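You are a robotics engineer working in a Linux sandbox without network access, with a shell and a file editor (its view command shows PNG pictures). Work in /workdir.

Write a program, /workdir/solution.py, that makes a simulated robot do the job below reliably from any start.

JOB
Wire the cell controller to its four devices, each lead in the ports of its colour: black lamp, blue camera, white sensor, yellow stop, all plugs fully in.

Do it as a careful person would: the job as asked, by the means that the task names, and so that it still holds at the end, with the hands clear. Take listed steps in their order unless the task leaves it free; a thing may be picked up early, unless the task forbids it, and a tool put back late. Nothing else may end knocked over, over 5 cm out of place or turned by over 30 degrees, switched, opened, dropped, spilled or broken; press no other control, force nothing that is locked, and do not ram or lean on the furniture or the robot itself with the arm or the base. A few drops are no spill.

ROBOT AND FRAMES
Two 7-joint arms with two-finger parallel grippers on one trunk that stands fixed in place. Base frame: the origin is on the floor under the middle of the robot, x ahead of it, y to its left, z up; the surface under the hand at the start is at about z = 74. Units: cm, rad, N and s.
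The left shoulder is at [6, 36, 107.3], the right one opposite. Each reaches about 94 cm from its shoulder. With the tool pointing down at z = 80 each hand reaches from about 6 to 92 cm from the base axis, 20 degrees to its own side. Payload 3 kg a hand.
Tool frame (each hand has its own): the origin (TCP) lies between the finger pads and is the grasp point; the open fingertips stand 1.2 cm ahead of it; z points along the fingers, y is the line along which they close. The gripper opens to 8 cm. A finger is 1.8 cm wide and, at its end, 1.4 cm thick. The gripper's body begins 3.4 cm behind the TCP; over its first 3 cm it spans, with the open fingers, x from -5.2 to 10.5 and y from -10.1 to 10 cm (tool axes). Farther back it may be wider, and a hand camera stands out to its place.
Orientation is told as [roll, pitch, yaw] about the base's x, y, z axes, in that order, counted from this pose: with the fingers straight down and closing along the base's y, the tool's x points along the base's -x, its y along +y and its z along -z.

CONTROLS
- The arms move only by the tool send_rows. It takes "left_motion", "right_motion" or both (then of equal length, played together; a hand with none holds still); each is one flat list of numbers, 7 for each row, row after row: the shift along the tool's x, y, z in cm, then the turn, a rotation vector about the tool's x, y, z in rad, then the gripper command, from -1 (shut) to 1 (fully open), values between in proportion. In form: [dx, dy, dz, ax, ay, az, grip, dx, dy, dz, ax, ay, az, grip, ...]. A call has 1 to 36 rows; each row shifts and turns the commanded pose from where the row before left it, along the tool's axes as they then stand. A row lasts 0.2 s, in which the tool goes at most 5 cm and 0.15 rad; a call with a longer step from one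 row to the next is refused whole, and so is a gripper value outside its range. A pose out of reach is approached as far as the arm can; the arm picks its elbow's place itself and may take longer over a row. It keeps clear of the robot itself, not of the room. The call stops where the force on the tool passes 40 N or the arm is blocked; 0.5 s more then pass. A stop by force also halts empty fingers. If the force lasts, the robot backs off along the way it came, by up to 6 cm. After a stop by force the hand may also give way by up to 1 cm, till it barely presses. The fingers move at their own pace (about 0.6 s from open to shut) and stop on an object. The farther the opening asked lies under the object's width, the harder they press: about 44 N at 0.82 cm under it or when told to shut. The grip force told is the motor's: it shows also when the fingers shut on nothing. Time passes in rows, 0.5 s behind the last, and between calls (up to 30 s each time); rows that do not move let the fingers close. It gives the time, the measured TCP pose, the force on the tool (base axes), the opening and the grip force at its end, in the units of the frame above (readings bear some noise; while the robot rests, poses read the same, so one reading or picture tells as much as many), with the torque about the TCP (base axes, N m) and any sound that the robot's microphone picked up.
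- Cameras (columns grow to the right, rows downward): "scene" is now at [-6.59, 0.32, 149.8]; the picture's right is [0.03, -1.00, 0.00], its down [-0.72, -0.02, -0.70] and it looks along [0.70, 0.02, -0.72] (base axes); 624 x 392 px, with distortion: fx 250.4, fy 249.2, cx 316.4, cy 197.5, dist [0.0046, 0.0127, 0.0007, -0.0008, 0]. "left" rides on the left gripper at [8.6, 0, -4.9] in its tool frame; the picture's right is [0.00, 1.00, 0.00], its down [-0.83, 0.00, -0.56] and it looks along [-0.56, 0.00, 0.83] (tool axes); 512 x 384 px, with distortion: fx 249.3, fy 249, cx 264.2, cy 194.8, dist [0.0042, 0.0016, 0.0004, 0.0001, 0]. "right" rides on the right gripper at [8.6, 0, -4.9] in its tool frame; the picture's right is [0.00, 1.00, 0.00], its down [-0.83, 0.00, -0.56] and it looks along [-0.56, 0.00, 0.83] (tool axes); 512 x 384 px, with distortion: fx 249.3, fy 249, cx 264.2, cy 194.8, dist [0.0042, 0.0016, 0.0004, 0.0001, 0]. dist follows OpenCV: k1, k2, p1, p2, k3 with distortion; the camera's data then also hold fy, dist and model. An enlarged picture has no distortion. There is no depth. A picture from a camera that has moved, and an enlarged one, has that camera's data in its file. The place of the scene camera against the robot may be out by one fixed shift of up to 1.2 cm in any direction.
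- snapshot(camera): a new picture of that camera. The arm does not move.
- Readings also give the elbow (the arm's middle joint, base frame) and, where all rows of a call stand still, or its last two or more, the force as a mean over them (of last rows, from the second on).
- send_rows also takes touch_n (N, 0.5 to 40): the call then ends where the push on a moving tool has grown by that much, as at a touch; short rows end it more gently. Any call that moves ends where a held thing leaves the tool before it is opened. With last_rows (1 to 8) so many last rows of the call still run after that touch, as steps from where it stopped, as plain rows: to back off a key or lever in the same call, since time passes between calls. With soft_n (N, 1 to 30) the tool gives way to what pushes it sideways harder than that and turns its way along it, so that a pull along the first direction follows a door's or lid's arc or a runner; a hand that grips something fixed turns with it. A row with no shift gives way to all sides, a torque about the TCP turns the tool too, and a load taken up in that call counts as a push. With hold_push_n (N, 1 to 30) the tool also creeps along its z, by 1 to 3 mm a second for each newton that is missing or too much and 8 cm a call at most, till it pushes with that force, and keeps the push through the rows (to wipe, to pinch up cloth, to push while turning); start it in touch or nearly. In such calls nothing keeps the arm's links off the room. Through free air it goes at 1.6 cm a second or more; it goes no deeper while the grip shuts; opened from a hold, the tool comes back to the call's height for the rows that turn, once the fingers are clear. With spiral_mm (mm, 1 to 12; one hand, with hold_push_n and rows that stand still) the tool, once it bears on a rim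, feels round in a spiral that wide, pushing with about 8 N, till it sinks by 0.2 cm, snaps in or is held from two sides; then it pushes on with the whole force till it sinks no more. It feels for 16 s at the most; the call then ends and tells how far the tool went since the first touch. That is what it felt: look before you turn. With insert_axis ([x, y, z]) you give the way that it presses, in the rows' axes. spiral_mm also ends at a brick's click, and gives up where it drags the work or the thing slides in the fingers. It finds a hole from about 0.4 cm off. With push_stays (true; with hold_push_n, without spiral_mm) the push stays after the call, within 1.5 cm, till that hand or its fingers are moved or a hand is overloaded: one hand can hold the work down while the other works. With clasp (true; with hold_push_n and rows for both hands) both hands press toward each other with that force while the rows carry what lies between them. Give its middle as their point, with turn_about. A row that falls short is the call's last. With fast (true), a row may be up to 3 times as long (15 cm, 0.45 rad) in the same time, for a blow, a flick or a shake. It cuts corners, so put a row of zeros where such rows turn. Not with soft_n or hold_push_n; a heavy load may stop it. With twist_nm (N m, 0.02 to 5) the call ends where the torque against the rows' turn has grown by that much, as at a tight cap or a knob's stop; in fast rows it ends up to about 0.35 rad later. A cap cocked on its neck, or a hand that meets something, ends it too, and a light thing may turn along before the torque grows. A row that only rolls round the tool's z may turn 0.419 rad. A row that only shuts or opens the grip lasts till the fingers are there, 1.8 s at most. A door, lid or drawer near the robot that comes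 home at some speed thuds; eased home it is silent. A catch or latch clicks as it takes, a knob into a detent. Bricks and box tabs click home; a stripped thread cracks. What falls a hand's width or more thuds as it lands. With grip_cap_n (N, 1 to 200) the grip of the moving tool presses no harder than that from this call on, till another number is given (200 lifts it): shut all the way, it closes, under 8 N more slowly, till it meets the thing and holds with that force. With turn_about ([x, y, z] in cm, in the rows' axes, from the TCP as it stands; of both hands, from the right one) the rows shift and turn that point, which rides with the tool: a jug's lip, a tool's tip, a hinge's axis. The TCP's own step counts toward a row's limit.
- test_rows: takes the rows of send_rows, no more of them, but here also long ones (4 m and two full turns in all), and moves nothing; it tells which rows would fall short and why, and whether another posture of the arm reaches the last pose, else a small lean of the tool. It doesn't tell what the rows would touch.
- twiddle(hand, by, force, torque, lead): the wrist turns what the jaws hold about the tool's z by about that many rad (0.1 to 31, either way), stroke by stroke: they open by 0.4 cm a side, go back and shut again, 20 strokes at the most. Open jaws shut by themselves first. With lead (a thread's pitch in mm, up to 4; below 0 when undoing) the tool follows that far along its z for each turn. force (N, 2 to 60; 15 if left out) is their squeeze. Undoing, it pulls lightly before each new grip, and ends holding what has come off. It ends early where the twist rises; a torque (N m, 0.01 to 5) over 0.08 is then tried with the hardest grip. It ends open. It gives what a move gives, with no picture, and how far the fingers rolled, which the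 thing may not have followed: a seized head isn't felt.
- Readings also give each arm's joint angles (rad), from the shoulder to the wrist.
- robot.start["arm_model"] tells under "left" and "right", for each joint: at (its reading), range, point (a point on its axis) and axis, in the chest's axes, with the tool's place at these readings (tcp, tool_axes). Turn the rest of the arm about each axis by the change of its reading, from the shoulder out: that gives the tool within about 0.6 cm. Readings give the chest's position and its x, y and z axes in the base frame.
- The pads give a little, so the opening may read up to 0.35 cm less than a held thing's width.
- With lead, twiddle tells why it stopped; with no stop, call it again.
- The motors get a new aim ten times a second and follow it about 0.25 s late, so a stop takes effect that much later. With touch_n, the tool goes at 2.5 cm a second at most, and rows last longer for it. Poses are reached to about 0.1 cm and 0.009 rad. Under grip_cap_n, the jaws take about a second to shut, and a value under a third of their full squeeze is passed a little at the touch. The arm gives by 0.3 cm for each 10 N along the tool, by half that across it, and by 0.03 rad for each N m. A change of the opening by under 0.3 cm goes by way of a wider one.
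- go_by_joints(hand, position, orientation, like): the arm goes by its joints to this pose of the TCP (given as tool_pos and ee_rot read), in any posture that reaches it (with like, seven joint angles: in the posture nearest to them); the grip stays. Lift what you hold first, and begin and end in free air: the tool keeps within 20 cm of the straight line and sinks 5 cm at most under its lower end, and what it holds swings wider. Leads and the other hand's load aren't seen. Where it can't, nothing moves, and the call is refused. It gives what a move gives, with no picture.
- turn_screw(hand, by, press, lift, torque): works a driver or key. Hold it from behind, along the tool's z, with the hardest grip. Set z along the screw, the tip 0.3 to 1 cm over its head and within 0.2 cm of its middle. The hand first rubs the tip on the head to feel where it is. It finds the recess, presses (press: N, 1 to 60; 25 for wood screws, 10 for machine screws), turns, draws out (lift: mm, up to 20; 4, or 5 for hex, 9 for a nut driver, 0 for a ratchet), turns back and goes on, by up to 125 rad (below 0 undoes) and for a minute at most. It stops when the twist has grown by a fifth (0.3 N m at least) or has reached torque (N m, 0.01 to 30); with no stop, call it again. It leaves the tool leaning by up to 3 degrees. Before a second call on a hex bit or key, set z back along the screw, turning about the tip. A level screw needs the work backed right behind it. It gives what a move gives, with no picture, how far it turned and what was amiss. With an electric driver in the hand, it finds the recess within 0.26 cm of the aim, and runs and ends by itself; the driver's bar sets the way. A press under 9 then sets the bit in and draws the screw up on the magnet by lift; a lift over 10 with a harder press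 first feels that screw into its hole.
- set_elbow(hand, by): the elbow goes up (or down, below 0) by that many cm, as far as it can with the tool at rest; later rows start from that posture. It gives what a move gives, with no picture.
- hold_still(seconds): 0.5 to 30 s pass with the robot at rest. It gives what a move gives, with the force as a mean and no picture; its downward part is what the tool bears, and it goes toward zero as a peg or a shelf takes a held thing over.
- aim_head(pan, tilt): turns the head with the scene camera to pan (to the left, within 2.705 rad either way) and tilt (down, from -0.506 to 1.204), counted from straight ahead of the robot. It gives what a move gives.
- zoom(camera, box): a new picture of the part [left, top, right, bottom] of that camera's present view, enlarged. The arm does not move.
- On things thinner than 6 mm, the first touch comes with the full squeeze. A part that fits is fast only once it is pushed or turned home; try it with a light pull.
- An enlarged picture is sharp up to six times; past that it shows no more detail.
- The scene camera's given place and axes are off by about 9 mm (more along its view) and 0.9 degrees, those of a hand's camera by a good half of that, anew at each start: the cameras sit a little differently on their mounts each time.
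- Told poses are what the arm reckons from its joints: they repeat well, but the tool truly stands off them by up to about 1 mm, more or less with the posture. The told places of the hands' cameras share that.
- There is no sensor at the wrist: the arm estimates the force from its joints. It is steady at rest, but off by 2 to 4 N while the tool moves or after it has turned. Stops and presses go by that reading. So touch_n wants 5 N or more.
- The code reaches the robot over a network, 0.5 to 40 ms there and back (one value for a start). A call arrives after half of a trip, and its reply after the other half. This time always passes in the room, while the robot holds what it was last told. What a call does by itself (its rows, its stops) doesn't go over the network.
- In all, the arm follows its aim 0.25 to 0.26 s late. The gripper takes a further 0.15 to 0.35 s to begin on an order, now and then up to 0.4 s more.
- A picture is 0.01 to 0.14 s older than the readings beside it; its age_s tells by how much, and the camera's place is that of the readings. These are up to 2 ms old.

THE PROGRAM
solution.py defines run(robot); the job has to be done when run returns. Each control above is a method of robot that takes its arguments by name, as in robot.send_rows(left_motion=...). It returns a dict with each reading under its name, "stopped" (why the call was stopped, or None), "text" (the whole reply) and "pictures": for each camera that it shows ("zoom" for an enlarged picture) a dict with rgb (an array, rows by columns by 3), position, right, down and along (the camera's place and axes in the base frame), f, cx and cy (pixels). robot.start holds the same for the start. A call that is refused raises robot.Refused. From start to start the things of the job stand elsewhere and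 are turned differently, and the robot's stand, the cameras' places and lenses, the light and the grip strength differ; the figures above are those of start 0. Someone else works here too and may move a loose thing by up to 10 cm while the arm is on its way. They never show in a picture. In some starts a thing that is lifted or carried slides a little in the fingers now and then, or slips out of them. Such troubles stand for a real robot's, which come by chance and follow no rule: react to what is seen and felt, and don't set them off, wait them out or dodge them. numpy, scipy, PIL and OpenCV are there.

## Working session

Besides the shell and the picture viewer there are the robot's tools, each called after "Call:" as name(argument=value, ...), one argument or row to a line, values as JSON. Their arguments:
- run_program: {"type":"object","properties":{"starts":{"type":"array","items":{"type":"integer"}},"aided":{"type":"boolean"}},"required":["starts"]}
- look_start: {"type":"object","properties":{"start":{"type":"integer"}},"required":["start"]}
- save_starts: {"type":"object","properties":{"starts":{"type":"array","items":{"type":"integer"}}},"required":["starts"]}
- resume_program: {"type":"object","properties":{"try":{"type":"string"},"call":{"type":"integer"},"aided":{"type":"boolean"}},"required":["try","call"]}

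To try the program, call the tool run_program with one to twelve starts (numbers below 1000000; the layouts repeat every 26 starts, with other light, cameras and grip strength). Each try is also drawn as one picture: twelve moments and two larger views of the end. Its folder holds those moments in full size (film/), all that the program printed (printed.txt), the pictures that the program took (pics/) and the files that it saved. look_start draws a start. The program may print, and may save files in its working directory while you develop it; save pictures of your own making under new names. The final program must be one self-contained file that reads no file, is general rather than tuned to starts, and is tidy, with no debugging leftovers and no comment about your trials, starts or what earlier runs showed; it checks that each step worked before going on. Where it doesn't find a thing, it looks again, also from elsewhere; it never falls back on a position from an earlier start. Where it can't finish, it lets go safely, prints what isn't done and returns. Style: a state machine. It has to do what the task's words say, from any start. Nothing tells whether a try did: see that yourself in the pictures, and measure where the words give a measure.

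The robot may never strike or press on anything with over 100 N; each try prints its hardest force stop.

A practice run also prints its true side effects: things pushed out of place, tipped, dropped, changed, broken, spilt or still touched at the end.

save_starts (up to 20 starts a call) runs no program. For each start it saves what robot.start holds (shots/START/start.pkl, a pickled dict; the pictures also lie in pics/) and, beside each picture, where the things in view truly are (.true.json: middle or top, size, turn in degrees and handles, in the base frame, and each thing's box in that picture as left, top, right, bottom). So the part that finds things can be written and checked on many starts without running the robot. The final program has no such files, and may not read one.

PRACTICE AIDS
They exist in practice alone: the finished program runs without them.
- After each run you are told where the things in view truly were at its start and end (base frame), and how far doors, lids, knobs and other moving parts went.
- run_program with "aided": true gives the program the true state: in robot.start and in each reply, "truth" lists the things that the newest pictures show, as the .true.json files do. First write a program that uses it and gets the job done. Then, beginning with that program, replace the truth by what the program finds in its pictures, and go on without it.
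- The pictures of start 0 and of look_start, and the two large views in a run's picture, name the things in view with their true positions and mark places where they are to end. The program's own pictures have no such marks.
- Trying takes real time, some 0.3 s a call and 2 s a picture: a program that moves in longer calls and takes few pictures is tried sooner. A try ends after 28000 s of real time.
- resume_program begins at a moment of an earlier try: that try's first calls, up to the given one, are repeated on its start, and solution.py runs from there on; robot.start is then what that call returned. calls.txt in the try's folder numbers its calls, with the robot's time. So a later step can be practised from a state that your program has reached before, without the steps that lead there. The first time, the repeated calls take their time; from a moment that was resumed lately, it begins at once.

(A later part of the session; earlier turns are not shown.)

```bash
cd /workdir && cat src/60_plan.py
```

```text
# ---------------------------------------------------------------- planning

# Corners of a hand in its own frame (ahead, left, up): body, the box on it, camera and fingertips.
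HAND_CORNERS = np.array([(x, side * y, z) for side in (-1, 1) for x, y, z in (
    (2.1, 10.2, 3.4), (-2.1, 10.2, 3.4), (5.2, 3.0, 4.5), (-9.5, 2.2, 4.9), (-11.1, 2.2, 7.0), (0.9, 2.9, -1.2))])


def hold_on(plug):
    """The hand's pose that grips a plug."""
    return replace(plug, position=plug.points(GRIP_OFFSET), pitch=plug.pitch + GRIP_PITCH)


def over_table(pose, gap):
    """The pose raised or lowered until the fingertips are that far above the table."""
    drop = FINGER_TIP * np.cos(pose.pitch) + FINGER_HALF_WIDTH * abs(np.sin(pose.pitch))
    return replace(pose, position=at_height(pose.position, TABLE_Z + gap + drop))


def patch(pose, along, across):
    """A grid of points on the table under a pose, spanning those two ranges of its axes."""
    grid = product(np.arange(along[0], along[1] + 0.2, 0.4), np.arange(across[0], across[1] + 0.2, 0.4), [0.0])
    return Pose(pose.position, pose.yaw).points(list(grid))


@dataclass
class Hold:
    """A way to take a lead: by the plug at one end, or by the cable some way from that plug."""
    lead: Lead
    end: int
    distance: float
    pose: Pose           # of the plug or the piece of cable
    shallow: bool = False

    @property
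    def hand_pose(self):
        if self.distance:
            return over_table(self.pose, 0.22 if self.pose.pitch else 0.13)
        return over_table(hold_on(self.pose), 0.65) if self.shallow else hold_on(self.pose)


@dataclass
class Step:
    """What to do next: the state that does it, the hand, and where the hand takes hold and goes."""
    state: str
    hand: str
    hold: Hold
    poses: list
    port: Port = None

    @property
    def name(self):
        return self.state, self.hold.lead.colour

    def repeats(self, other):
        return (self.name == other.name and np.linalg.norm(self.hold.pose.position - other.hold.pose.position) < 1.5
                and np.linalg.norm(self.poses[-1].position - other.poses[-1].position) < 3)


class Planner:
    """Works out the steps worth taking from how the leads lie, the best first."""

    def __init__(self, row, ports, leads, history):
        self.row, self.ports, self.leads, self.history = row, ports, leads, history
        outlines = {lead.colour: self.outline(lead) for lead in leads}
        nowhere = [np.full((1, 2), 1e3)]
        self.others = {colour: cKDTree(np.concatenate(nowhere + [o for c, o in outlines.items() if c != colour]))
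                       for colour in outlines}

    @staticmethod
    def outline(lead):
        parts = [lead.line]
        for end in lead.loose_ends:
            plug = Pose(lead.from_end(end)[0], lead.yaws(end)[0])
            parts += [patch(plug, (-1.2, 1.2), (-0.6, 0.6)), patch(plug, (1.2, 1.2 + TIP_LENGTH[lead.colour]), (0, 0))]
        return np.concatenate(parts)[:, :2]

    def room(self, lead, points):
        """How far the nearest other lead is from these points."""
        return self.others[lead.colour].query(points[..., :2])[0].min(-1) - CABLE_RADIUS

    def depths(self, lead):
        return self.row.local(lead.line)[:, 0]

    def device_gap(self, pose):
        """How far a hand stays from the devices and from the plugs that are in them."""
        depth, side, _ = self.row.local(pose.points(HAND_CORNERS)).T
        beside = [port for port in self.ports
                  if port.filled and side.min() - 2 < self.row.local(port.position)[1] < side.max() + 2]
        return min(-depth.max(), -depth[:4].max() - 7 if beside else np.inf)

    def steps(self):
        """The steps to try; those that have come to nothing before go last."""
        steps = list(self.all_steps())
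        return sorted(steps, key=lambda step: sum(map(step.repeats, self.history)) // 2)

    def all_steps(self):
        loose = [lead for lead in self.leads if lead.loose_ends]
        for lead in loose:
            if len(lead.loose_ends) == 1:
                yield from self.plug_in(lead)
                yield from self.bring_round(lead)
        waiting = sorted((lead for lead in loose if len(lead.loose_ends) == 2), key=lambda lead: self.depths(lead).max())
        lanes = [-LOOP_DEPTH - 4 - LANE_WIDTH * (k - 1) for k in reversed(range(len(waiting)))]
        settled = [sum(step.name == ("carry", lead.colour) for step in self.history) >= 8 for lead in waiting]
        if all(done or self.depths(lead).max() < -LOOP_DEPTH + 1 for lead, done in zip(waiting[:-1], settled)):
            waiting, lanes = waiting[-1:], lanes[-1:]
        while len(waiting) > 1 and (settled.pop(0) or self.depths(waiting[0]).max() < lanes[0] + 2.8):
            waiting, lanes = waiting[1:], lanes[1:]
        colours = {lead.colour for lead in waiting}
        for lead in sorted(waiting, key=lambda lead: (len(lead.under & colours), self.depths(lead).mean())):
            if len(waiting) == 1 and all(self.plug_hold(lead, end) for end in lead.loose_ends):
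                yield from self.plug_in(lead)
            yield from self.lay_out(lead, lanes[0] if len(waiting) > 1 else self.free_lane(lead))

    def free_lane(self, lead):
        """The depth nearest to the devices at which the lead can lie clear of the others."""
        depths = np.arange(-LOOP_DEPTH + 2.5, -WORK_DEPTH + 4, -1.0)
        room = self.room(lead, self.row.point(depths[:, None], np.arange(-WORK_SIDE, WORK_SIDE), 0.0))
        return depths[np.argmax(np.minimum(room, 5) + 0.1 * depths)]

    def plug_hold(self, lead, end, shallow=False):
        plug = Pose(at_height(lead.from_end(end)[0], TABLE_Z + PLUG_HALF[2]), wrap(lead.yaws(end)[0]))
        hold, width = Hold(lead, end, 0.0, plug, shallow), OPENING / 2 + FINGER_THICKNESS
        free = shallow or self.room(lead, patch(plug, (-2.0, 0.4), (-width, width))) > 0
        return hold if free and self.device_gap(hold.hand_pose) > 0.7 else None

    def holds(self, lead, end):
        """The ways to take that end of the lead, the best first."""
        holds, width = [self.plug_hold(lead, end)], OPENING / 2 + FINGER_THICKNESS
        for index, (point, yaw) in enumerate(zip(lead.from_end(end), lead.yaws(end))):
            hold = Hold(lead, end, index * LINE_STEP, Pose(point, wrap(yaw)))
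            if (4 <= hold.distance <= 18 and self.device_gap(hold.hand_pose) > 0.7
                    and self.room(lead, patch(hold.pose, (-1.2, 1.2), (-width, width))) > 0):
                holds.append(hold)
                break
        return filter(None, holds + [self.plug_hold(lead, end, shallow=True)])

    def free_ports(self, lead):
        return [port for port in self.ports if port.colour == lead.colour and not port.filled]

    def turn_to(self, lead, end, port):
        """How far the plug must turn to face the port so that its cable hangs in a plain loop."""
        yaws, other = lead.yaws(end), lead.ports[1 - end]
        if other is None:
            return wrap(self.row.yaw - yaws[0])
        bend = yaws[0] - yaws[-1] + wrap(yaws[-1] - self.row.yaw - np.pi)
        return np.pi * np.sign(other.position[1] - port.position[1]) - bend

    def plug_in(self, lead):
        """Outer plug first, into the device; then the inner one, into the controller."""
        outward = np.sign(sum(self.row.local(port.position)[1] for port in self.ports if port.colour == lead.colour))
        ports = sorted(self.free_ports(lead), key=lambda port: -outward * port.position[1])
        ends = sorted(lead.loose_ends, key=lambda end: -outward * lead.from_end(end)[0, 1])
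        for end, port in zip(ends, ports):
            hold = self.plug_hold(lead, end)
            if hold:
                hold.pose.yaw = self.row.yaw - self.turn_to(lead, end, port)
                home = hold_on(Pose(port.position - PLUG_HALF[0] * heading(self.row.yaw), self.row.yaw))
                for hand in sorted(HANDS, key=lambda hand: -outward * HANDS[hand]):
                    yield Step("plug_in", hand, hold, [home.shifted(4 * UP - 9 * heading(self.row.yaw)), home], port)

    def carry(self, hold, plug, turn_by):
        """Steps that take a hold to where it lies when the plug has that pose."""
        if turn_by is None:
            turn_by = wrap(plug.yaw - hold.pose.yaw)
        for hand in sorted(HANDS, key=lambda hand: -HANDS[hand] * (hold.pose.position[1] + plug.position[1])):
            for yaw in sorted({hold.pose.yaw, wrap(hold.pose.yaw + 1.2 * HANDS[hand]) - 1.2 * HANDS[hand]}, key=abs):
                start = replace(hold, pose=replace(hold.pose, yaw=yaw))
                goal = replace(hold, pose=Pose(plug.position - hold.distance * heading(plug.yaw), yaw + turn_by))
                yield Step("carry", hand, start, [goal.hand_pose])

    def lay_out(self, lead, lane):
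        """Steps that bring the lead nearer to lying stretched along the lane at that depth."""
        places = [self.row.local(lead.from_end(end)[0]) for end in (0, 1)]
        astray = [end for end in (0, 1) if abs(places[end][0] - lane) > 2.5 or not self.plug_hold(lead, end)]
        ends = sorted(astray, key=lambda end: -places[end][0]) or sorted((0, 1), key=lambda end: abs(places[end][1]))
        for end in ends:
            way = np.sign(places[end][1] - places[1 - end][1]) or 1.0
            if len(astray) == 2:
                side = np.clip(way * places[end][1], LEAD_LENGTH / 2 - 4, LEAD_LENGTH / 2 + 10)
            else:
                side = min(way * places[1 - end][1] + LEAD_LENGTH + 1.5, WORK_SIDE - 4)
            for hold in self.holds(lead, end):
                yield from self.carry(hold, Pose(self.row.point(lane, way * side, 0.0), self.row.yaw + way * np.pi / 2), None)
        for end in reversed(ends):
            yield from self.rake(lead, end)

    def bring_round(self, lead):
        """Steps that lay the last plug of a lead in the open, partly turned toward its port."""
        (end,), (port,) = lead.loose_ends, self.free_ports(lead)
        anchor = lead.ports[1 - end].position - 8 * heading(self.row.yaw)
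        way = np.sign(port.position[1] - anchor[1])
        depth, side = np.meshgrid(np.arange(-36.0, -17.0), np.arange(-WORK_SIDE + 4, WORK_SIDE - 4))
        spots = self.row.point(depth.ravel(), side.ravel(), 0.0)
        wish = self.row.point(-20.0, self.row.local(anchor)[1] + way * 30, 0.0)
        cost = (np.linalg.norm(spots - wish, axis=1) + 10 * np.maximum(5 - self.room(lead, spots[:, None]), 0)
                + 100 * np.maximum(np.linalg.norm(spots - anchor, axis=1) - (LEAD_LENGTH - 11), 0))
        plug = Pose(spots[cost.argmin()], self.row.yaw + way * 1.2)
        for hold in self.holds(lead, end):
            whole_turn = None if hold.distance else self.turn_to(lead, end, port) + way * 1.2
            yield from self.carry(hold, plug, whole_turn)
            if whole_turn:
                yield from self.carry(hold, plug, whole_turn / 2)
        yield from self.rake(lead, end)

    def rake(self, lead, end):
        """Steps that set the shut fingers down behind the cable and draw it away from the devices."""
        options, back = [], -heading(self.row.yaw)
        for index, (point, yaw) in list(enumerate(zip(lead.from_end(end), lead.yaws(end))))[8:-12:2]:
            slope = min(abs(np.tan(yaw - self.row.yaw + np.pi / 2)), 2.0)
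            for behind in (1.5, 1.0, 0.6):
                start = over_table(Pose(point - (behind + FINGER_THICKNESS * slope) * back, self.row.yaw, -0.55), 0.22)
                stroke = max(16 + self.row.local(start.position)[0], 4)
                if self.device_gap(start) > 0.3:
                    crowded = self.room(lead, patch(start, (-0.6, 0.6), (-1.4, 1.4))) < 0.1
                    sweeps = self.room(lead, patch(start, (-stroke - 2, 0), (-1.4, 1.4))) < 0.1
                    cost = index * LINE_STEP + 12 * slope - 15 * behind + 30 * crowded + 20 * sweeps
                    finish = over_table(Pose(start.position + stroke * back, self.row.yaw, -0.35), 0.22)
                    options.append((cost, Hold(lead, end, index * LINE_STEP, start), finish))
        for _, hold, finish in sorted(options, key=lambda option: option[0])[:1]:
            for hand in sorted(HANDS, key=lambda hand: -HANDS[hand] * hold.pose.position[1]):
                yield Step("rake", hand, hold, [finish])
```

```bash
cd /workdir && cat src/70_job.py src/90_debug.py
```

```text
# ---------------------------------------------------------------- the job

PARKED = {hand: Pose(np.array([50.0, 44.0 * side, 104.0]), pitch=-0.2) for hand, side in HANDS.items()}

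# Where a hand's camera looks at the ports from: depth, side, height, and the hand's yaw, pitch, roll.
CALIBRATION_VIEWS = ((-16, 0, 23, 0, 0.05, 0), (-18, -11, 15, 0.6, -0.4, 0.25), (-19, 0, 11, 0, -0.55, 0),
                     (-18, 11, 15, -0.6, -0.4, -0.25), (-28, 0, 17, 0, -0.45, 0))
MOST_STEPS = 70


class Job:
    """The state machine: each state is a method that does its work and returns the next state."""

    def __init__(self, robot):
        self.robot, self.arms = robot, Arms(robot)
        self.ports, self.row, self.leads = [], None, []
        self.step, self.history = None, []
        self.tries = Counter()

    def run(self):
        state = self.find_ports
        while state:
            try:
                state = state()
            except (Setback, self.robot.Refused) as trouble:
                print(f"{state.__name__}: {trouble}")
                self.tries["setback"] += 1
                state = self.put_back if self.tries["setback"] < MOST_STEPS else self.report

    def find_ports(self):
        self.ports = spot_ports([self.arms.first_views[hand] for hand in HANDS])
        for ahead, side in ((55, 18), (42, 25)):
            if len(self.ports) < 6:
                self.arms.move_both({hand: Pose(np.array([ahead, side * way, TABLE_Z + 22]), pitch=-0.1)
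                                     for hand, way in HANDS.items()})
                self.ports = spot_ports([self.arms.snapshot(hand) for hand in HANDS])
        return self.calibrate_hands if len(self.ports) == 6 else self.report

    def calibrate_hands(self):
        self.tries["calibration"] += 1
        row, shots = row_through([port.position for port in self.ports]), []
        spread = 13 + 3 * self.tries["calibration"]
        for depth, side, height, *angles in CALIBRATION_VIEWS:
            cameras = {hand: Pose(row.point(depth, 5 + side + spread * way, height), *angles) for hand, way in HANDS.items()}
            self.arms.move_both({hand: replace(pose, position=pose.points(-self.arms.mount(hand)[0]))
                                 for hand, pose in cameras.items()})
            shots += [(hand, self.arms.snapshot(hand)) for hand in HANDS]
        result = calibrate(shots, self.ports)
        self.arms.move_both(PARKED)
        if result is None:
            return self.calibrate_hands if self.tries["calibration"] < 3 else self.report
        errors, self.ports = result
        self.arms.errors.update(errors)
        self.row = row_through([port.position for port in self.ports])
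        return self.calibrate_head

    def calibrate_head(self):
        views = [self.arms.zoom("scene", self.row.point(0.0, np.array(sides), PORT_HEIGHT)) for sides in ((-42, 6), (-6, 42))]
        error = head_camera_error(views, self.row, self.ports)
        if error is not None:
            self.arms.errors["scene"] = error
        return self.survey

    def head_views(self):
        self.park()
        return [self.arms.zoom("scene", self.row.point(*np.meshgrid((-WORK_DEPTH - 3, 2), (-2 * way, (WORK_SIDE + 3) * way)), 0.0))
                for way in HANDS.values()]

    def hand_views(self):
        views = []
        for depth in (-12, -33):
            cameras = {hand: Pose(self.row.point(depth - 12, 23 * way, 42), pitch=0.1) for hand, way in HANDS.items()}
            self.arms.move_both({hand: replace(pose, position=pose.points(-self.arms.mount(hand)[0]))
                                 for hand, pose in cameras.items()})
            views += [self.arms.zoom(hand, self.row.point(depth - 3, np.array([-2, 48]) * way, 0.0)) for hand, way in HANDS.items()]
        self.park()
        return views

    def survey(self):
        """Finds the leads, with the hands' cameras if the head's doesn't show them all."""
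        found = {}
        for look in (self.head_views, self.hand_views)[0 if self.arms.errors["scene"].any() else 1:]:
            table = TableMap(look(), self.row)
            for colour in COLOURS:
                filled = [port for port in self.ports if port.colour == colour and port.filled]
                found[colour] = found.get(colour) or table.lead(colour, [port for port in filled if table.cable_at(port)])
            if all(found.values()):
                break
        self.leads = [lead for lead in found.values() if lead]
        for lead, port in product(self.leads, self.ports):
            if port.colour == lead.colour:
                port.filled = any(port is other for other in lead.ports)
        return self.choose_step

    def choose_step(self):
        if len(self.history) < MOST_STEPS:
            for step in Planner(self.row, self.ports, self.leads, self.history).steps():
                start = step.hold.hand_pose
                if self.arms.reaches(step.hand, start.shifted(HOVER * UP), start, start.shifted(HOVER * UP), *step.poses):
                    self.step = step
                    self.history.append(step)
                    return self.rake if step.state == "rake" else self.take_hold
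        return self.report

    def rake(self):
        hand, start, (finish,) = self.step.hand, self.step.hold.pose, self.step.poses
        self.arms.opening[hand] = 0.1
        self.arms.move(hand, start.shifted(HOVER * UP - 3 * heading(self.row.yaw)), start.shifted(2.5 * UP - heading(self.row.yaw)))
        self.arms.approach(hand, start, -UP, touch_n=15)
        self.arms.move(hand, finish, finish.shifted(HOVER * UP + heading(self.row.yaw)), step=1.5)
        return self.survey

    def take_hold(self):
        hand, hold = self.step.hand, self.step.hold
        self.arms.opening[hand] = OPENING
        self.arms.move(hand, hold.hand_pose.shifted(HOVER * UP), hold.hand_pose.shifted(HOVER * UP))
        if not hold.distance:
            view = self.arms.zoom(hand, hold.pose.points([(0, -5, 0), (0, 5, 0)]))
            plug = fit_plug(view, hold.lead.colour, hold.pose)
            if plug is None:
                raise Setback(f"the {hold.lead.colour} plug isn't where it was seen")
            hold.pose = plug
        self.arms.move(hand, hold.hand_pose.shifted(2.5 * UP))
        self.arms.approach(hand, hold.hand_pose, -UP, touch_n=15)
        self.arms.set_opening(hand, 0.2 if hold.distance else 0.0)
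        low, high = (0.35, 0.7) if hold.distance else (1.15, 1.8)
        if not low < self.arms.gap(hand) < high:
            self.arms.set_opening(hand, OPENING)
            raise Setback(f"the fingers did not shut on the {hold.lead.colour} lead alone")
        return getattr(self, self.step.state)

    def lifted(self):
        pose = self.arms.aim[self.step.hand]
        return pose.shifted(HOVER * UP - 2 * heading(pose.yaw))

    def set_down(self, pose):
        self.arms.move(self.step.hand, pose.shifted(HOVER * UP - 2 * heading(pose.yaw)), pose.shifted(1.5 * UP), step=2.5)
        self.arms.try_move(self.step.hand, pose.shifted(0.45 * UP), step=0.4, touch_n=10)

    def carry(self):
        self.arms.move(self.step.hand, self.lifted(), step=2.5)
        self.set_down(self.step.poses[0])
        return self.let_go

    def plug_in(self):
        hand, port, (way_in, home) = self.step.hand, self.step.port, self.step.poses
        ahead = heading(self.row.yaw)
        home = home.shifted((self.arms.pose(hand).position - self.step.hold.hand_pose.position) * UP)
        before = home.shifted(-(TIP_LENGTH[port.colour] + 0.6) * ahead)
        self.arms.move(hand, self.lifted(), way_in, before.shifted(-2.5 * ahead), step=2.5)
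        self.arms.approach(hand, before, ahead, touch_n=15)
        self.arms.zoom(hand, self.arms.aim[hand].points([(-1, -3, -0.5), (-1, 3, -0.5)]))
        self.arms.sounds.clear()
        self.arms.feel_in(hand, ahead, 20, 7)
        short = (home.position - self.arms.pose(hand).position) @ ahead
        if self.arms.sounds[-1:] != ["snap"]:
            raise Setback(f"the {port.colour} plug stopped {short:.1f} cm short")
        port.filled = True
        return self.let_go

    def put_back(self):
        """Lays what the hand still holds down where it was taken from."""
        if self.step and self.step.state != "rake" and self.arms.holds(self.step.hand):
            pose = self.arms.aim[self.step.hand]
            clear = pose.shifted(-max(self.row.local(pose.position)[0] + 8, 0) * heading(self.row.yaw))
            try:
                self.arms.move(self.step.hand, clear, over_table(clear, HOVER), step=1.5)
                self.set_down(self.step.hold.hand_pose)
            except Setback as trouble:
                print(f"put_back: {trouble}")
        return self.let_go

    def let_go(self):
        for hand in HANDS:
            pose = self.arms.aim[hand]
            if pose.position[2] < TABLE_Z + 2 * HOVER:
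                self.arms.set_opening(hand, OPENING)
                self.arms.move(hand, pose.shifted(HOVER * pose.frame[:, 2]), step=2.0)
        return self.survey if self.row else self.report

    def park(self):
        away = {hand: pose for hand, pose in PARKED.items() if not np.allclose(self.arms.aim[hand].numbers, pose.numbers)}
        if away:
            self.arms.move_both(away)

    def report(self):
        missing = [port.colour for port in self.ports if not port.filled]
        if self.row is None:
            print("Not done: the ports were not found, so no lead is plugged in.")
        elif missing:
            print(f"Not done: these plugs are not in their ports: {', '.join(missing)}.")
        else:
            print("All eight plugs are in.")


def run(robot):
    Job(robot).run()


# ======== development only
import pickle, time
np.set_printoptions(precision=2, suppress=True, linewidth=200)
class Spy:
    def __init__(s, robot):
        s._r = robot; s.start = robot.start; s.Refused = robot.Refused; s.truth = robot.start.get('truth'); s.n = 0; s.t = 0
    def __getattr__(s, name):
        f = getattr(s._r, name)
        def g(**k):
            r = f(**k); s.n += 1
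            if r.get('pictures'): s.truth = r.get('truth')
            s.t = r.get('time', s.t)
            if name == 'test_rows' and 'short' in r['text']: LOG('     no reach', r['text'][:90])
            if name == 'send_rows' and (r.get('stopped') or r.get('heard') or 'hold_push_n' in k):
                h = 'left' if 'left_motion' in k else 'right'
                ex = {a: v for a, v in r.items() if not a.startswith(('left_', 'right_', 'chest', 'head')) and not a.startswith(('left ', 'right ', 'stop')) and a not in ('text', 'time', 'stopped', 'truth', 'pictures')}
                LOG('     #%d' % s.n, re.sub(r'stopped in |\(\w+ hand\): |the force on the tool ', '', str(r.get('stopped')))[:45], ex, r[h + '_tool_pos'], r[h + '_force'])
            return r
        return g
_log = open('log.txt', 'w')
def LOG(*a):
    _log.write(' '.join(map(str, a)) + '\n'); _log.flush()
_print = print
def print(*a): LOG('!!', *a); _print(*[str(x)[:100] for x in a])
def true_plug(colour, near):
    c = [t for t in (SPY.truth or []) if t['name'] == colour + ' plug']
    if not c: return None
    t = min(c, key=lambda t: np.linalg.norm(t['centre'] - near))
    return t
def small(v): return dict(v.__dict__, rgb=v.rgb.astype(np.uint8))
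def dump(name, **k): pickle.dump(dict(k, truth=SPY.truth), open('%03d_%s.pkl' % (SPY.n, name), 'wb'))
COL = {'black': (255, 0, 255), 'blue': (0, 255, 255), 'white': (255, 0, 0), 'yellow': (0, 160, 0)}
_TM = TableMap
class TableMap(_TM):
    def __init__(s, views, row):
        super().__init__(views, row); global LASTMAP; LASTMAP = s
        dump('map', views=[small(v) for v in views], row=(row.origin, row.yaw), ports=[p.__dict__ for p in JOB.ports])
def draw_map(job, step):
    m = LASTMAP; im = np.ascontiguousarray(np.clip(m.rgb[::-1, ::-1], 0, 255).astype(np.uint8))
    def P(p):
        d, s, _ = m.row.local(p); return (int(round((m.side.max() - s) / m.PIXEL)), int(round((m.depth.max() - d) / m.PIXEL)))
    for l in job.leads:
        for p in l.line[::4]: cv2.circle(im, P(p), 0, COL[l.colour], 1)
    if step:
        a, b = step.hold.pose.position, step.poses[-1].position
        cv2.circle(im, P(a), 9, (255, 0, 0), 1); cv2.arrowedLine(im, P(a), P(b), (255, 0, 0), 1, tipLength=.06)
    cv2.putText(im, '#%d %s' % (SPY.n, '%s %s %s %.0f' % (*step.name, step.hand, step.hold.distance) if step else 'end'), (3, im.shape[0] - 5), 0, .5, (160, 0, 0), 1)
    cv2.imwrite('map%03d.png' % SPY.n, im[..., ::-1])
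_fit = fit_plug
def fit_plug(view, colour, guess):
    t = time.process_time(); p = _fit(view, colour, guess)
    dump('hover', view=small(view), colour=colour, guess=guess.numbers, fit=p and p.numbers)
    tr = true_plug(colour, guess.position); e = ''
    if tr and p:
        y = np.radians(tr['yaw'] + 90); e = 'err %s' % np.r_[(p.position - tr['centre'] + heading(y) * (TIP_LENGTH[colour] - 1) / 2) @ turn('z', y), wrap(p.yaw - y)]
    LOG('     fit', p and p.numbers, 'moved', p and (p.numbers - guess.numbers)[[0, 1, 3]], e, '%.1fs' % (time.process_time() - t))
    return p
_zoom = Arms.zoom
def zoom(s, camera, points):
    v = _zoom(s, camera, points)
    if camera in HANDS and s.opening[camera] == 0:
        c = JOB.step.hold.lead.colour; h = s.pose(camera); tr = true_plug(c, h.position)
        dump('held', view=small(v), colour=c, hand=camera, pose=h.numbers, port=JOB.step.port and JOB.step.port.position)
        if tr:
            f = replace(h, pitch=h.pitch - GRIP_PITCH)
            LOG('     held true off', (tr['centre'] - h.position) @ f.frame + GRIP_OFFSET - [(TIP_LENGTH[c] - 1) / 2, 0, 0], tr['yaw'], tr['tilt'], tr.get('foot_top_z'), 'gap', s.gap(camera))
    return v
Arms.zoom = zoom
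_arr = Arms.arrived
def arrived(s, h):
    r = _arr(s, h)
    if not r: LOG('     #%d miss' % SPY.n, s.pose(h).numbers - s.aim[h].numbers)
    return r
Arms.arrived = arrived
_so = Arms.set_opening
def set_opening(s, h, o):
    _so(s, h, o)
    if o < 1 and not 1.58 < s.gap(h) < 1.66: LOG('     gap', s.gap(h), 'z', s.pose(h).position[2])
Arms.set_opening = set_opening
def wrapstate(name):
    f = getattr(Job, name)
    def g(s):
        r = f(s)
        if name == 'choose_step':
            st = s.step if r.__name__ in ('rake', 'take_hold') else None
            draw_map(s, st)
            if st: LOG('#%d t=%.0f' % (SPY.n, SPY.t), *st.name, st.hand, 'd=%.1f' % st.hold.distance, 'shallow' * st.hold.shallow, st.hold.pose.numbers[[0, 1, 3]], '->', st.poses[-1].numbers[[0, 1, 3]], {l.colour: l.under for l in s.leads if l.under and l.loose_ends}, '' if len(s.leads) == 4 else 'ONLY %s' % [l.colour for l in s.leads])
        if name == 'calibrate_head':
            LOG('errors', s.arms.errors); LOG('ports', np.array(sorted([p.position for p in s.ports], key=lambda p: p[1])).T)
        if name == 'survey':
            pickle.dump(dict(errors=s.arms.errors, ports=[p.__dict__ for p in s.ports], n=SPY.n), open('%03d_state.pkl' % SPY.n, 'wb'))
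        return r
    g.__name__ = name; setattr(Job, name, g)
for n in ('choose_step', 'calibrate_head', 'survey'): wrapstate(n)
RESUME = None
MOST_STEPS = 30
def run(robot):
    global SPY, JOB
    SPY = Spy(robot); JOB = Job(SPY)
    if RESUME:
        JOB.arms.errors = {k: np.array(v) for k, v in RESUME['errors'].items()}
        JOB.ports = [Port(**dict(p, position=np.array(p['position']))) for p in RESUME['ports']]
        JOB.row = row_through([p.position for p in JOB.ports]); JOB.find_ports = JOB.let_go
    JOB.run()
    _print('steps', len(JOB.history), 'setbacks', JOB.tries['setback'])
```

```bash
cd /workdir && cat src/20_ports.py src/30_survey.py src/40_plugs.py
```

```text
# ---------------------------------------------------------------- ports

@dataclass
class Port:
    colour: str
    style: str
    position: np.ndarray
    filled: bool = False


# style: colours of the housing, the label's outline, the label and the hole; half size of the hole.
LABEL_STYLES = {
    "black": ((68, 72, 74), (165, 165, 160), (45, 42, 34), (35, 32, 26), (0.3, 0.3)),
    "blue": ((68, 72, 74), (165, 165, 160), (38, 72, 150), (35, 32, 26), (0.65, 0.45)),
    "white": ((68, 72, 74), (175, 175, 170), (180, 178, 168), (35, 32, 26), (0.68, 0.3)),
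    "yellow": ((68, 72, 74), (165, 165, 160), (190, 145, 25), (35, 32, 26), (0.35, 0.35)),
    "yellow on yellow": ((175, 130, 20), (70, 55, 20), (185, 140, 25), (35, 32, 26), (0.35, 0.35)),
}


def label_template(style, pixel):
    """A drawing of a port's label as seen squarely, with pixels of the given size."""
    housing, outline, label, hole, hole_half = LABEL_STYLES[style]
    fine = 5
    reach = [int(round((half + 0.25) / pixel)) for half in LABEL_HALF]
    u, v = np.meshgrid(*[(np.arange((2 * n + 1) * fine) - (n * fine + fine // 2)) * pixel / fine for n in reach])

    def outside(half, radius):
        du, dv = np.abs(u) - half[0] + radius, np.abs(v) - half[1] + radius
        return np.hypot(np.maximum(du, 0), np.maximum(dv, 0)) + np.minimum(np.maximum(du, dv), 0) - radius

    from_label = outside(LABEL_HALF, 0.3)
    from_hole = outside(hole_half, hole_half[0] if style.split()[0] in ROUND_TIPS else 0.0)
    image = np.empty(u.shape + (3,), np.float32)
    image[:] = housing
    image[from_label < 0] = outline
    image[from_label < -0.06] = label
    image[from_hole < 0.08] = (120, 118, 110)
    image[from_hole < 0] = hole
    image = cv2.GaussianBlur(image, (0, 0), 0.06 * fine / pixel)
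    return cv2.resize(image, None, fx=1 / fine, fy=1 / fine, interpolation=cv2.INTER_AREA)


class LabelSearch:
    """Compares a strip of the devices' front plane in one view with the label drawings."""

    def __init__(self, view, row, sides, heights, pixel):
        self.row, self.pixel = row, pixel
        self.pad = pad = [int(round((half + 0.25) / pixel)) for half in LABEL_HALF]
        count = [int(round((high - low) / pixel)) + 1 for low, high in (sides, heights)]
        self.corner = np.array([sides[0], heights[0]])
        side, height = np.meshgrid(*[low + np.arange(-p, n + p) * pixel for low, p, n in zip(self.corner, pad, count)])
        grid = row.point(0.0, side, height)
        self.strip = view.sample(grid)
        whole = cv2.erode(view.shows(grid).astype(np.uint8), np.ones((2 * pad[1] + 1, 2 * pad[0] + 1), np.uint8))
        self.whole = whole[pad[1]:-pad[1], pad[0]:-pad[0]]

    def scores(self, template):
        return cv2.matchTemplate(self.strip, template, cv2.TM_CCOEFF_NORMED) * self.whole

    def has_colour(self, colour, i, j):
        ring = self.strip[i + self.pad[1], j + self.pad[0] + np.round(np.array([-1.2, -1.1, 1.1, 1.2]) / self.pixel).astype(int)]
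        red, _, blue = ring.mean(0) + 5
        kind = "blue" if blue > 1.5 * red else "yellow" if red > 2.2 * blue else "plain"
        return kind == (colour if colour in ("blue", "yellow") else "plain")

    def place(self, scores, i, j):
        """The point of a peak of the scores, refined between the pixels."""
        def offset(line, k):
            if not 0 < k < len(line) - 1:
                return 0.0
            return float(np.clip((line[k + 1] - line[k - 1]) / (4 * line[k] - 2 * line[k - 1] - 2 * line[k + 1] + 1e-9), -1, 1))
        side, height = self.corner + self.pixel * np.array([j + offset(scores[i], j), i + offset(scores[:, j], i)])
        return self.row.point(0.0, side, height)


def row_through(points):
    points = np.asarray(points)
    slope, _ = np.polyfit(points[:, 1], points[:, 0], 1)
    return Row(points.mean(0) - PORT_HEIGHT * UP, -np.arctan(slope))


def spot_ports(views):
    """The blue, white and yellow ports, roughly, anywhere within the arms' reach."""
    pixel, hits = 0.125, []
    templates = {style: label_template(style, pixel) for style in LABEL_STYLES if style != "black"}
    for view, ahead in product(views, np.arange(55.0, 96.0, 2.0)):
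        search = LabelSearch(view, Row(np.array([ahead, 0.0, TABLE_Z]), 0.0), (-60, 60),
                             (PORT_HEIGHT - 1.5, PORT_HEIGHT + 1.5), pixel)
        for style, template in templates.items():
            scores, colour = search.scores(template), style.split()[0]
            for i, j in np.argwhere((scores > 0.55) & (scores == ndimage.maximum_filter(scores, 15))):
                if search.has_colour(colour, i, j):
                    position = view.slide_to(search.place(scores, i, j), TABLE_Z + PORT_HEIGHT)
                    hits.append((scores[i, j], Port(colour, style, position)))
    hits.sort(key=lambda hit: -hit[0])

    def along(row):
        chosen = []
        for score, port in hits:
            if (abs(row.local(port.position)[0]) < 0.8 and sum(p.colour == port.colour for _, p in chosen) < 2
                    and all(np.linalg.norm(p.position - port.position) > 3.5 for _, p in chosen)):
                chosen.append((score, port))
        return chosen

    best = [port.position for _, port in hits[:14]]
    rows = [along(row_through([a, b])) for a, b in product(best, best) if a[1] - b[1] > 15]
    return [port for _, port in max(rows, key=lambda chosen: sum(s - 0.5 for s, _ in chosen), default=[])]


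def sight_ports(view, row, ports, leeway):
    """For each port that the view shows well: its index, its pixel and the error to expect there."""
    pixel, sightings = 0.05, []
    for index, port in enumerate(ports):
        way = port.position - view.position
        if np.linalg.norm(way) > 0.16 * view.focal[0] or way @ heading(row.yaw) < 0.5 * np.linalg.norm(way):
            continue
        _, side, height = row.local(port.position)
        search = LabelSearch(view, row, (side - leeway, side + leeway), (height - leeway, height + leeway), pixel)
        scores = search.scores(label_template(port.style, pixel))
        i, j = np.unravel_index(scores.argmax(), scores.shape)
        inner = min(i, j) > 0 and search.whole[i - 1:i + 2, j - 1:j + 2].sum() == 9
        if inner and scores[i, j] > (0.4 if leeway < 1 else 0.65) and search.has_colour(port.colour, i, j):
            sightings.append((index, view.project(search.place(scores, i, j)), 0.25 if scores[i, j] > 0.75 else 0.5))
    return sightings


def adjust(shots, sightings, ports):
    """Solves for the hand cameras' mounting errors and the ports' places on one level line."""
    start = row_through([port.position for port in ports])
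    sides = [start.local(port.position)[1] for port in ports]

    def unpack(x):
        row = Row(start.point(x[12], 0.0, x[13]), start.yaw + x[14])
        return (dict(zip(HANDS, (x[:6], x[6:12]))), row.point(0.0, x[15:15 + len(ports)], PORT_HEIGHT),
                x[15 + len(ports):].reshape(-1, 3))

    def misfit(x):
        errors, places, arm_errors = unpack(x)
        parts = []
        for (hand, view), seen, arm_error in zip(shots, sightings, arm_errors):
            pixels = view.corrected(errors[hand]).project(places + arm_error)
            parts += [(pixels[index] - pixel) / sigma for index, pixel, sigma in seen]
        return np.concatenate(parts)

    def cost(x):
        return np.concatenate([misfit(x), x[:12] / np.tile([0.5] * 3 + [0.01] * 3, 2), x[15 + len(ports):] / 0.04])

    x = np.concatenate([np.zeros(15), sides, np.zeros(3 * len(shots))])
    x = least_squares(cost, x, x_scale="jac", max_nfev=5).x
    x = least_squares(cost, x, x_scale="jac", max_nfev=12, loss="soft_l1", f_scale=2.0, ftol=1e-4).x
    errors, places, _ = unpack(x)
    return errors, [replace(port, position=place) for port, place in zip(ports, places)], np.median(np.abs(misfit(x)))


def find_black_ports(views, row, ports):
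    """The black labels are faint: their evidence is added up over all the calibrated views."""
    pixel, total, count = 0.05, 0.0, 0.0
    template = label_template("black", pixel)
    for view in views:
        search = LabelSearch(view, row, (-55, 55), (PORT_HEIGHT - 0.1, PORT_HEIGHT + 0.1), pixel)
        sides = -55 + pixel * np.arange(search.whole.shape[1])
        near = np.linalg.norm(row.point(0.0, sides, PORT_HEIGHT) - view.position, axis=1) < 36
        total = total + near * ndimage.maximum_filter1d(search.scores(template).max(0), 5)
        count = count + near * search.whole.max(0)
    scores, found = total / (count + 0.5), []
    for _ in range(2):
        for port in ports + found:
            scores[np.abs(sides - row.local(port.position)[1]) < 4] = 0
        if scores.max() > 0.2:
            found.append(Port("black", "black", row.point(0.0, sides[scores.argmax()], PORT_HEIGHT)))
    return found


def calibrate(shots, ports):
    """From (hand, view) pairs and rough ports: the cameras' errors and all ports, or None."""
    errors = {hand: np.zeros(6) for hand in HANDS}
    for leeway in (3.0, 0.4):
        row = row_through([port.position for port in ports])
        views = [view.corrected(errors[hand]) for hand, view in shots]
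        if leeway < 1:
            ports = ports + find_black_ports(views, row, ports)
        sightings = [sight_ports(view, row, ports, leeway) for view in views]
        if sum(map(len, sightings)) < 2 * len(shots):
            return None
        errors, ports, misfit = adjust(shots, sightings, ports)
    seen = {index for found in sightings for index, _, _ in found}
    return (errors, ports) if len(seen) == 2 * len(COLOURS) and misfit < 2 else None



# ---------------------------------------------------------------- leads

def head_camera_error(views, row, ports):
    """The head camera's mounting error, from the ports that its views show, or None."""
    error = np.zeros(6)
    for leeway in (5.0, 0.6):
        sightings = [sight_ports(view.corrected(error), row, ports, leeway) for view in views]
        if len({index for seen in sightings for index, _, _ in seen}) < 4:
            return None

        def cost(x):
            parts = [(view.corrected(x).project(ports[index].position) - pixel) / sigma
                     for view, seen in zip(views, sightings) for index, pixel, sigma in seen]
            return np.concatenate(parts + [x / [0.5, 0.5, 0.9, 0.012, 0.012, 0.012]])

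        error = least_squares(cost, error, x_scale="jac", loss="soft_l1", f_scale=2.0).x
    return error


def ramp(value, low, high):
    return np.clip((value - low) / (high - low), 0, 1)


def colour_evidence(rgb, table_rgb, shade=0.0):
    """For each lead colour, how much each pixel looks like it (0 to 1), judged against the table."""
    red, _, blue = np.moveaxis(np.log((rgb + 6) / (table_rgb + 6)), -1, 0).astype(np.float32)
    coolness = blue - red
    beside = cv2.dilate(coolness, np.ones((3, 3), np.uint8))
    return {"blue": ramp(coolness, 0.5, 1.0) * ramp(blue, -0.9, -0.6),
            "yellow": ramp(coolness, -0.25, -0.9) * ramp(red, -1.1, -0.8),
            "white": ramp(coolness, 0.08, 0.24) * ramp(beside, 0.9, 0.7) * ramp(red + shade, -0.4, -0.15),
            "black": ramp(coolness - red - shade, 0.5, 0.9) * ramp(blue, -0.2, -0.45) * ramp(np.abs(coolness), 1.0, 0.75)}


def table_colour(rgb, on_table, blur):
    """The colour that the bare table has at each pixel, soft shadows included."""
    usual = np.median(rgb[on_table][::7], axis=0)
    bare = on_table & (sum(colour_evidence(rgb, usual).values()) < 0.5)
    bare = cv2.erode(bare.astype(np.float32), np.ones((5, 5), np.uint8))[..., None]
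    return ((cv2.GaussianBlur(rgb * bare, (0, 0), blur) + 0.002 * usual)
            / (cv2.GaussianBlur(bare, (0, 0), blur)[..., None] + 0.002))


@dataclass
class Lead:
    """A lead as it lies: its line from the middle of one plug to that of the other."""
    colour: str
    line: np.ndarray
    ports: list          # for either end, the port that it is in, or None
    under: set           # colours of the leads that lie on it

    def from_end(self, end):
        return self.line[::-1] if end else self.line

    def yaws(self, end):
        """Along the line from that end: the way that points toward it, without jumps."""
        way = -ndimage.gaussian_filter1d(np.gradient(self.from_end(end), axis=0), 1.0 / LINE_STEP, axis=0)
        return np.unwrap(np.arctan2(way[:, 1], way[:, 0]))

    @property
    def loose_ends(self):
        return [end for end, port in enumerate(self.ports) if port is None]


class TableMap:
    """The table in front of the devices as seen from above, put together from several views."""
    PIXEL = 0.2

    def __init__(self, views, row):
        self.row = row
        self.depth, self.side = np.meshgrid(np.arange(-WORK_DEPTH - 3, 1.0, self.PIXEL),
                                            np.arange(-WORK_SIDE - 7, WORK_SIDE + 7, self.PIXEL), indexing="ij")
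        self.points = row.point(self.depth, self.side, 0.5)
        self.rgb = np.zeros(self.points.shape, np.float32)
        inside = np.zeros(self.depth.shape)
        for view in views:
            pixels = view.project(self.points)
            margin = np.minimum(pixels, np.array(view.rgb.shape[1::-1]) - 1 - pixels).min(-1)
            self.rgb[margin > inside] = view.sample(self.points)[margin > inside]
            inside = np.maximum(inside, margin)
        self.seen = inside > 0
        on_table = self.seen & (self.depth < -0.6)
        evidence = colour_evidence(self.rgb, table_colour(self.rgb, on_table, 15))
        self.evidence = {colour: value * (self.seen if colour in ("white", "blue") else on_table)
                         for colour, value in evidence.items()}

    def plugs(self, colour):
        """The cells of blobs of that colour and of a plug body's size, the plainest first."""
        radius = self.PIXEL * np.hypot(*np.mgrid[-18:19, -18:19])
        disc, ring = radius < 1.45, (radius > 2.6) & (radius < 3.6)
        cover = cv2.filter2D(self.evidence[colour], -1, disc / disc.sum() - ring / ring.sum(), borderType=cv2.BORDER_CONSTANT)
        cover, cells = cv2.GaussianBlur(cover, (0, 0), 1.5), []
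        while len(cells) < 5 and cover.max() > 0.38:
            cells.append(np.unravel_index(cover.argmax(), cover.shape))
            cover[np.linalg.norm(self.points - self.points[cells[-1]], axis=-1) < 2.5] = 0
        return cells

    def cable_at(self, port):
        """The cell where a cable of its colour comes out from in front of the port, or None."""
        near = (np.abs(self.side - self.row.local(port.position)[1]) < 3) & (np.abs(self.depth + 2) < 0.7)
        strip = cv2.blur(self.evidence[port.colour], (1, 7)) * near
        return np.unravel_index(strip.argmax(), strip.shape) if strip.max() > 0.5 else None

    def trace(self, colour, first, last):
        """The cells of the cheapest way between two cells along that colour, or under other leads."""
        own = cv2.GaussianBlur(self.evidence[colour], (0, 0), 1.0)
        cost = (1 / (own + 0.15 * np.max(list(self.evidence.values()), axis=0) + 0.02)).ravel()
        index = np.arange(own.size).reshape(own.shape)
        steps = [(index[:, :-1], index[:, 1:], 1.0), (index[:-1], index[1:], 1.0),
                 (index[:-1, :-1], index[1:, 1:], 1.4), (index[:-1, 1:], index[1:, :-1], 1.4)]
        here, there, length = (np.concatenate([np.broadcast_to(step[k], step[0].shape).ravel() for step in steps])
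                               for k in range(3))
        graph = coo_matrix((length * (cost[here] + cost[there]), (here, there)), shape=(own.size,) * 2)
        _, before = dijkstra(graph.tocsr(), directed=False, indices=index[last], return_predecessors=True)
        way = [index[first]]
        while before[way[-1]] >= 0:
            way.append(before[way[-1]])
        return np.unravel_index(way, own.shape)

    def lead(self, colour, filled):
        """The lead of that colour, given the ports that it is in, or None where it isn't seen whole."""
        for plugs in combinations(self.plugs(colour), 2 - len(filled)):
            lead = self.lead_between(colour, filled, [self.cable_at(port) for port in filled] + list(plugs))
            if lead:
                return lead
        return None

    def lead_between(self, colour, filled, ends):
        cells = self.trace(colour, *ends)
        points = self.points[cells]
        points[1:-1] = ndimage.gaussian_filter1d(points, 2.0, axis=0, mode="nearest")[1:-1]
        run = np.concatenate([[0], np.cumsum(np.linalg.norm(np.diff(points, axis=0), axis=1))])
        bare = sum(self.evidence.values())[cells] < 0.2
        if abs(run[-1] - LEAD_LENGTH) > 10 or self.evidence[colour][cells].mean() < 0.4 or bare.mean() > 0.1:
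            return None
        stations = np.linspace(0, run[-1], int(round(run[-1] / LINE_STEP)) + 1)
        line = np.stack([np.interp(stations, run, values) for values in points.T], -1)
        stiff = int((PLUG_HALF[0] + BOOT_LENGTH) / LINE_STEP) + 2
        for part in (line[:stiff], line[-stiff:]):
            part[:] = np.linspace(part[0], part[-1], stiff)
        hidden = self.evidence[colour][cells] < 0.25
        under = {other for other in COLOURS if other != colour and (self.evidence[other][cells][hidden] > 0.5).any()}
        return Lead(colour, line, list(filled) + [None] * (2 - len(filled)), under)


# ---------------------------------------------------------------- plugs

def plug_outline_parts():
    """Corner points of the plug's convex parts: its body, with the edges broken, and its boot."""
    signs = np.array(list(product((-1, 1), repeat=3)))
    body = np.concatenate([signs * (PLUG_HALF - 0.01 - 0.12 * (1 - axis)) for axis in np.eye(3)])
    around = np.linspace(0, 2 * np.pi, 12, endpoint=False)
    boot = np.array([(x, radius * np.cos(a), radius * np.sin(a)) for a in around
                     for x, radius in ((-PLUG_HALF[0], 0.55), (-PLUG_HALF[0] - BOOT_LENGTH, 0.35))])
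    return body, boot


PLUG_PARTS = plug_outline_parts()


def plug_mask(view, plug):
    mask = np.zeros(view.rgb.shape[:2], np.uint8)
    for part in PLUG_PARTS:
        hull = cv2.convexHull(np.round(16 * view.project(plug.points(part))).astype(np.int32))
        cv2.fillConvexPoly(mask, hull, 1, shift=4)
    return mask


def fit_plug(view, colour, guess):
    """The pose of a plug that lies near the guess, from its outline, or None if it isn't there."""
    around = guess.position + np.stack(np.meshgrid(np.arange(-4, 4, 0.2), np.arange(-4, 4, 0.2), [-0.7]), -1)[:, :, 0]
    table = np.median(view.sample(around)[view.shows(around)], axis=0)
    evidence = colour_evidence(cv2.GaussianBlur(view.rgb, (0, 0), 1.0), table, shade=0.35)[colour] - 0.5

    def moved(change):
        return Pose(guess.position + (change[0], change[1], 0), guess.yaw + change[2])

    def cost(change):
        mask = plug_mask(view, moved(change))
        return -cv2.mean(evidence, mask)[0] * cv2.countNonZero(mask)

    shifts = np.arange(-1.5, 1.6, 0.5)
    change = np.array(min(product(shifts, shifts, [0.0]), key=cost))
    for size in (0.3, 0.1):
        change = minimize(cost, change, method="Nelder-Mead",
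                          options={"initial_simplex": change + size * np.eye(4, 3), "xatol": 0.004, "fatol": 2.0}).x
    return moved(change) if cv2.mean(evidence, plug_mask(view, moved(change)))[0] > 0.15 else None
```

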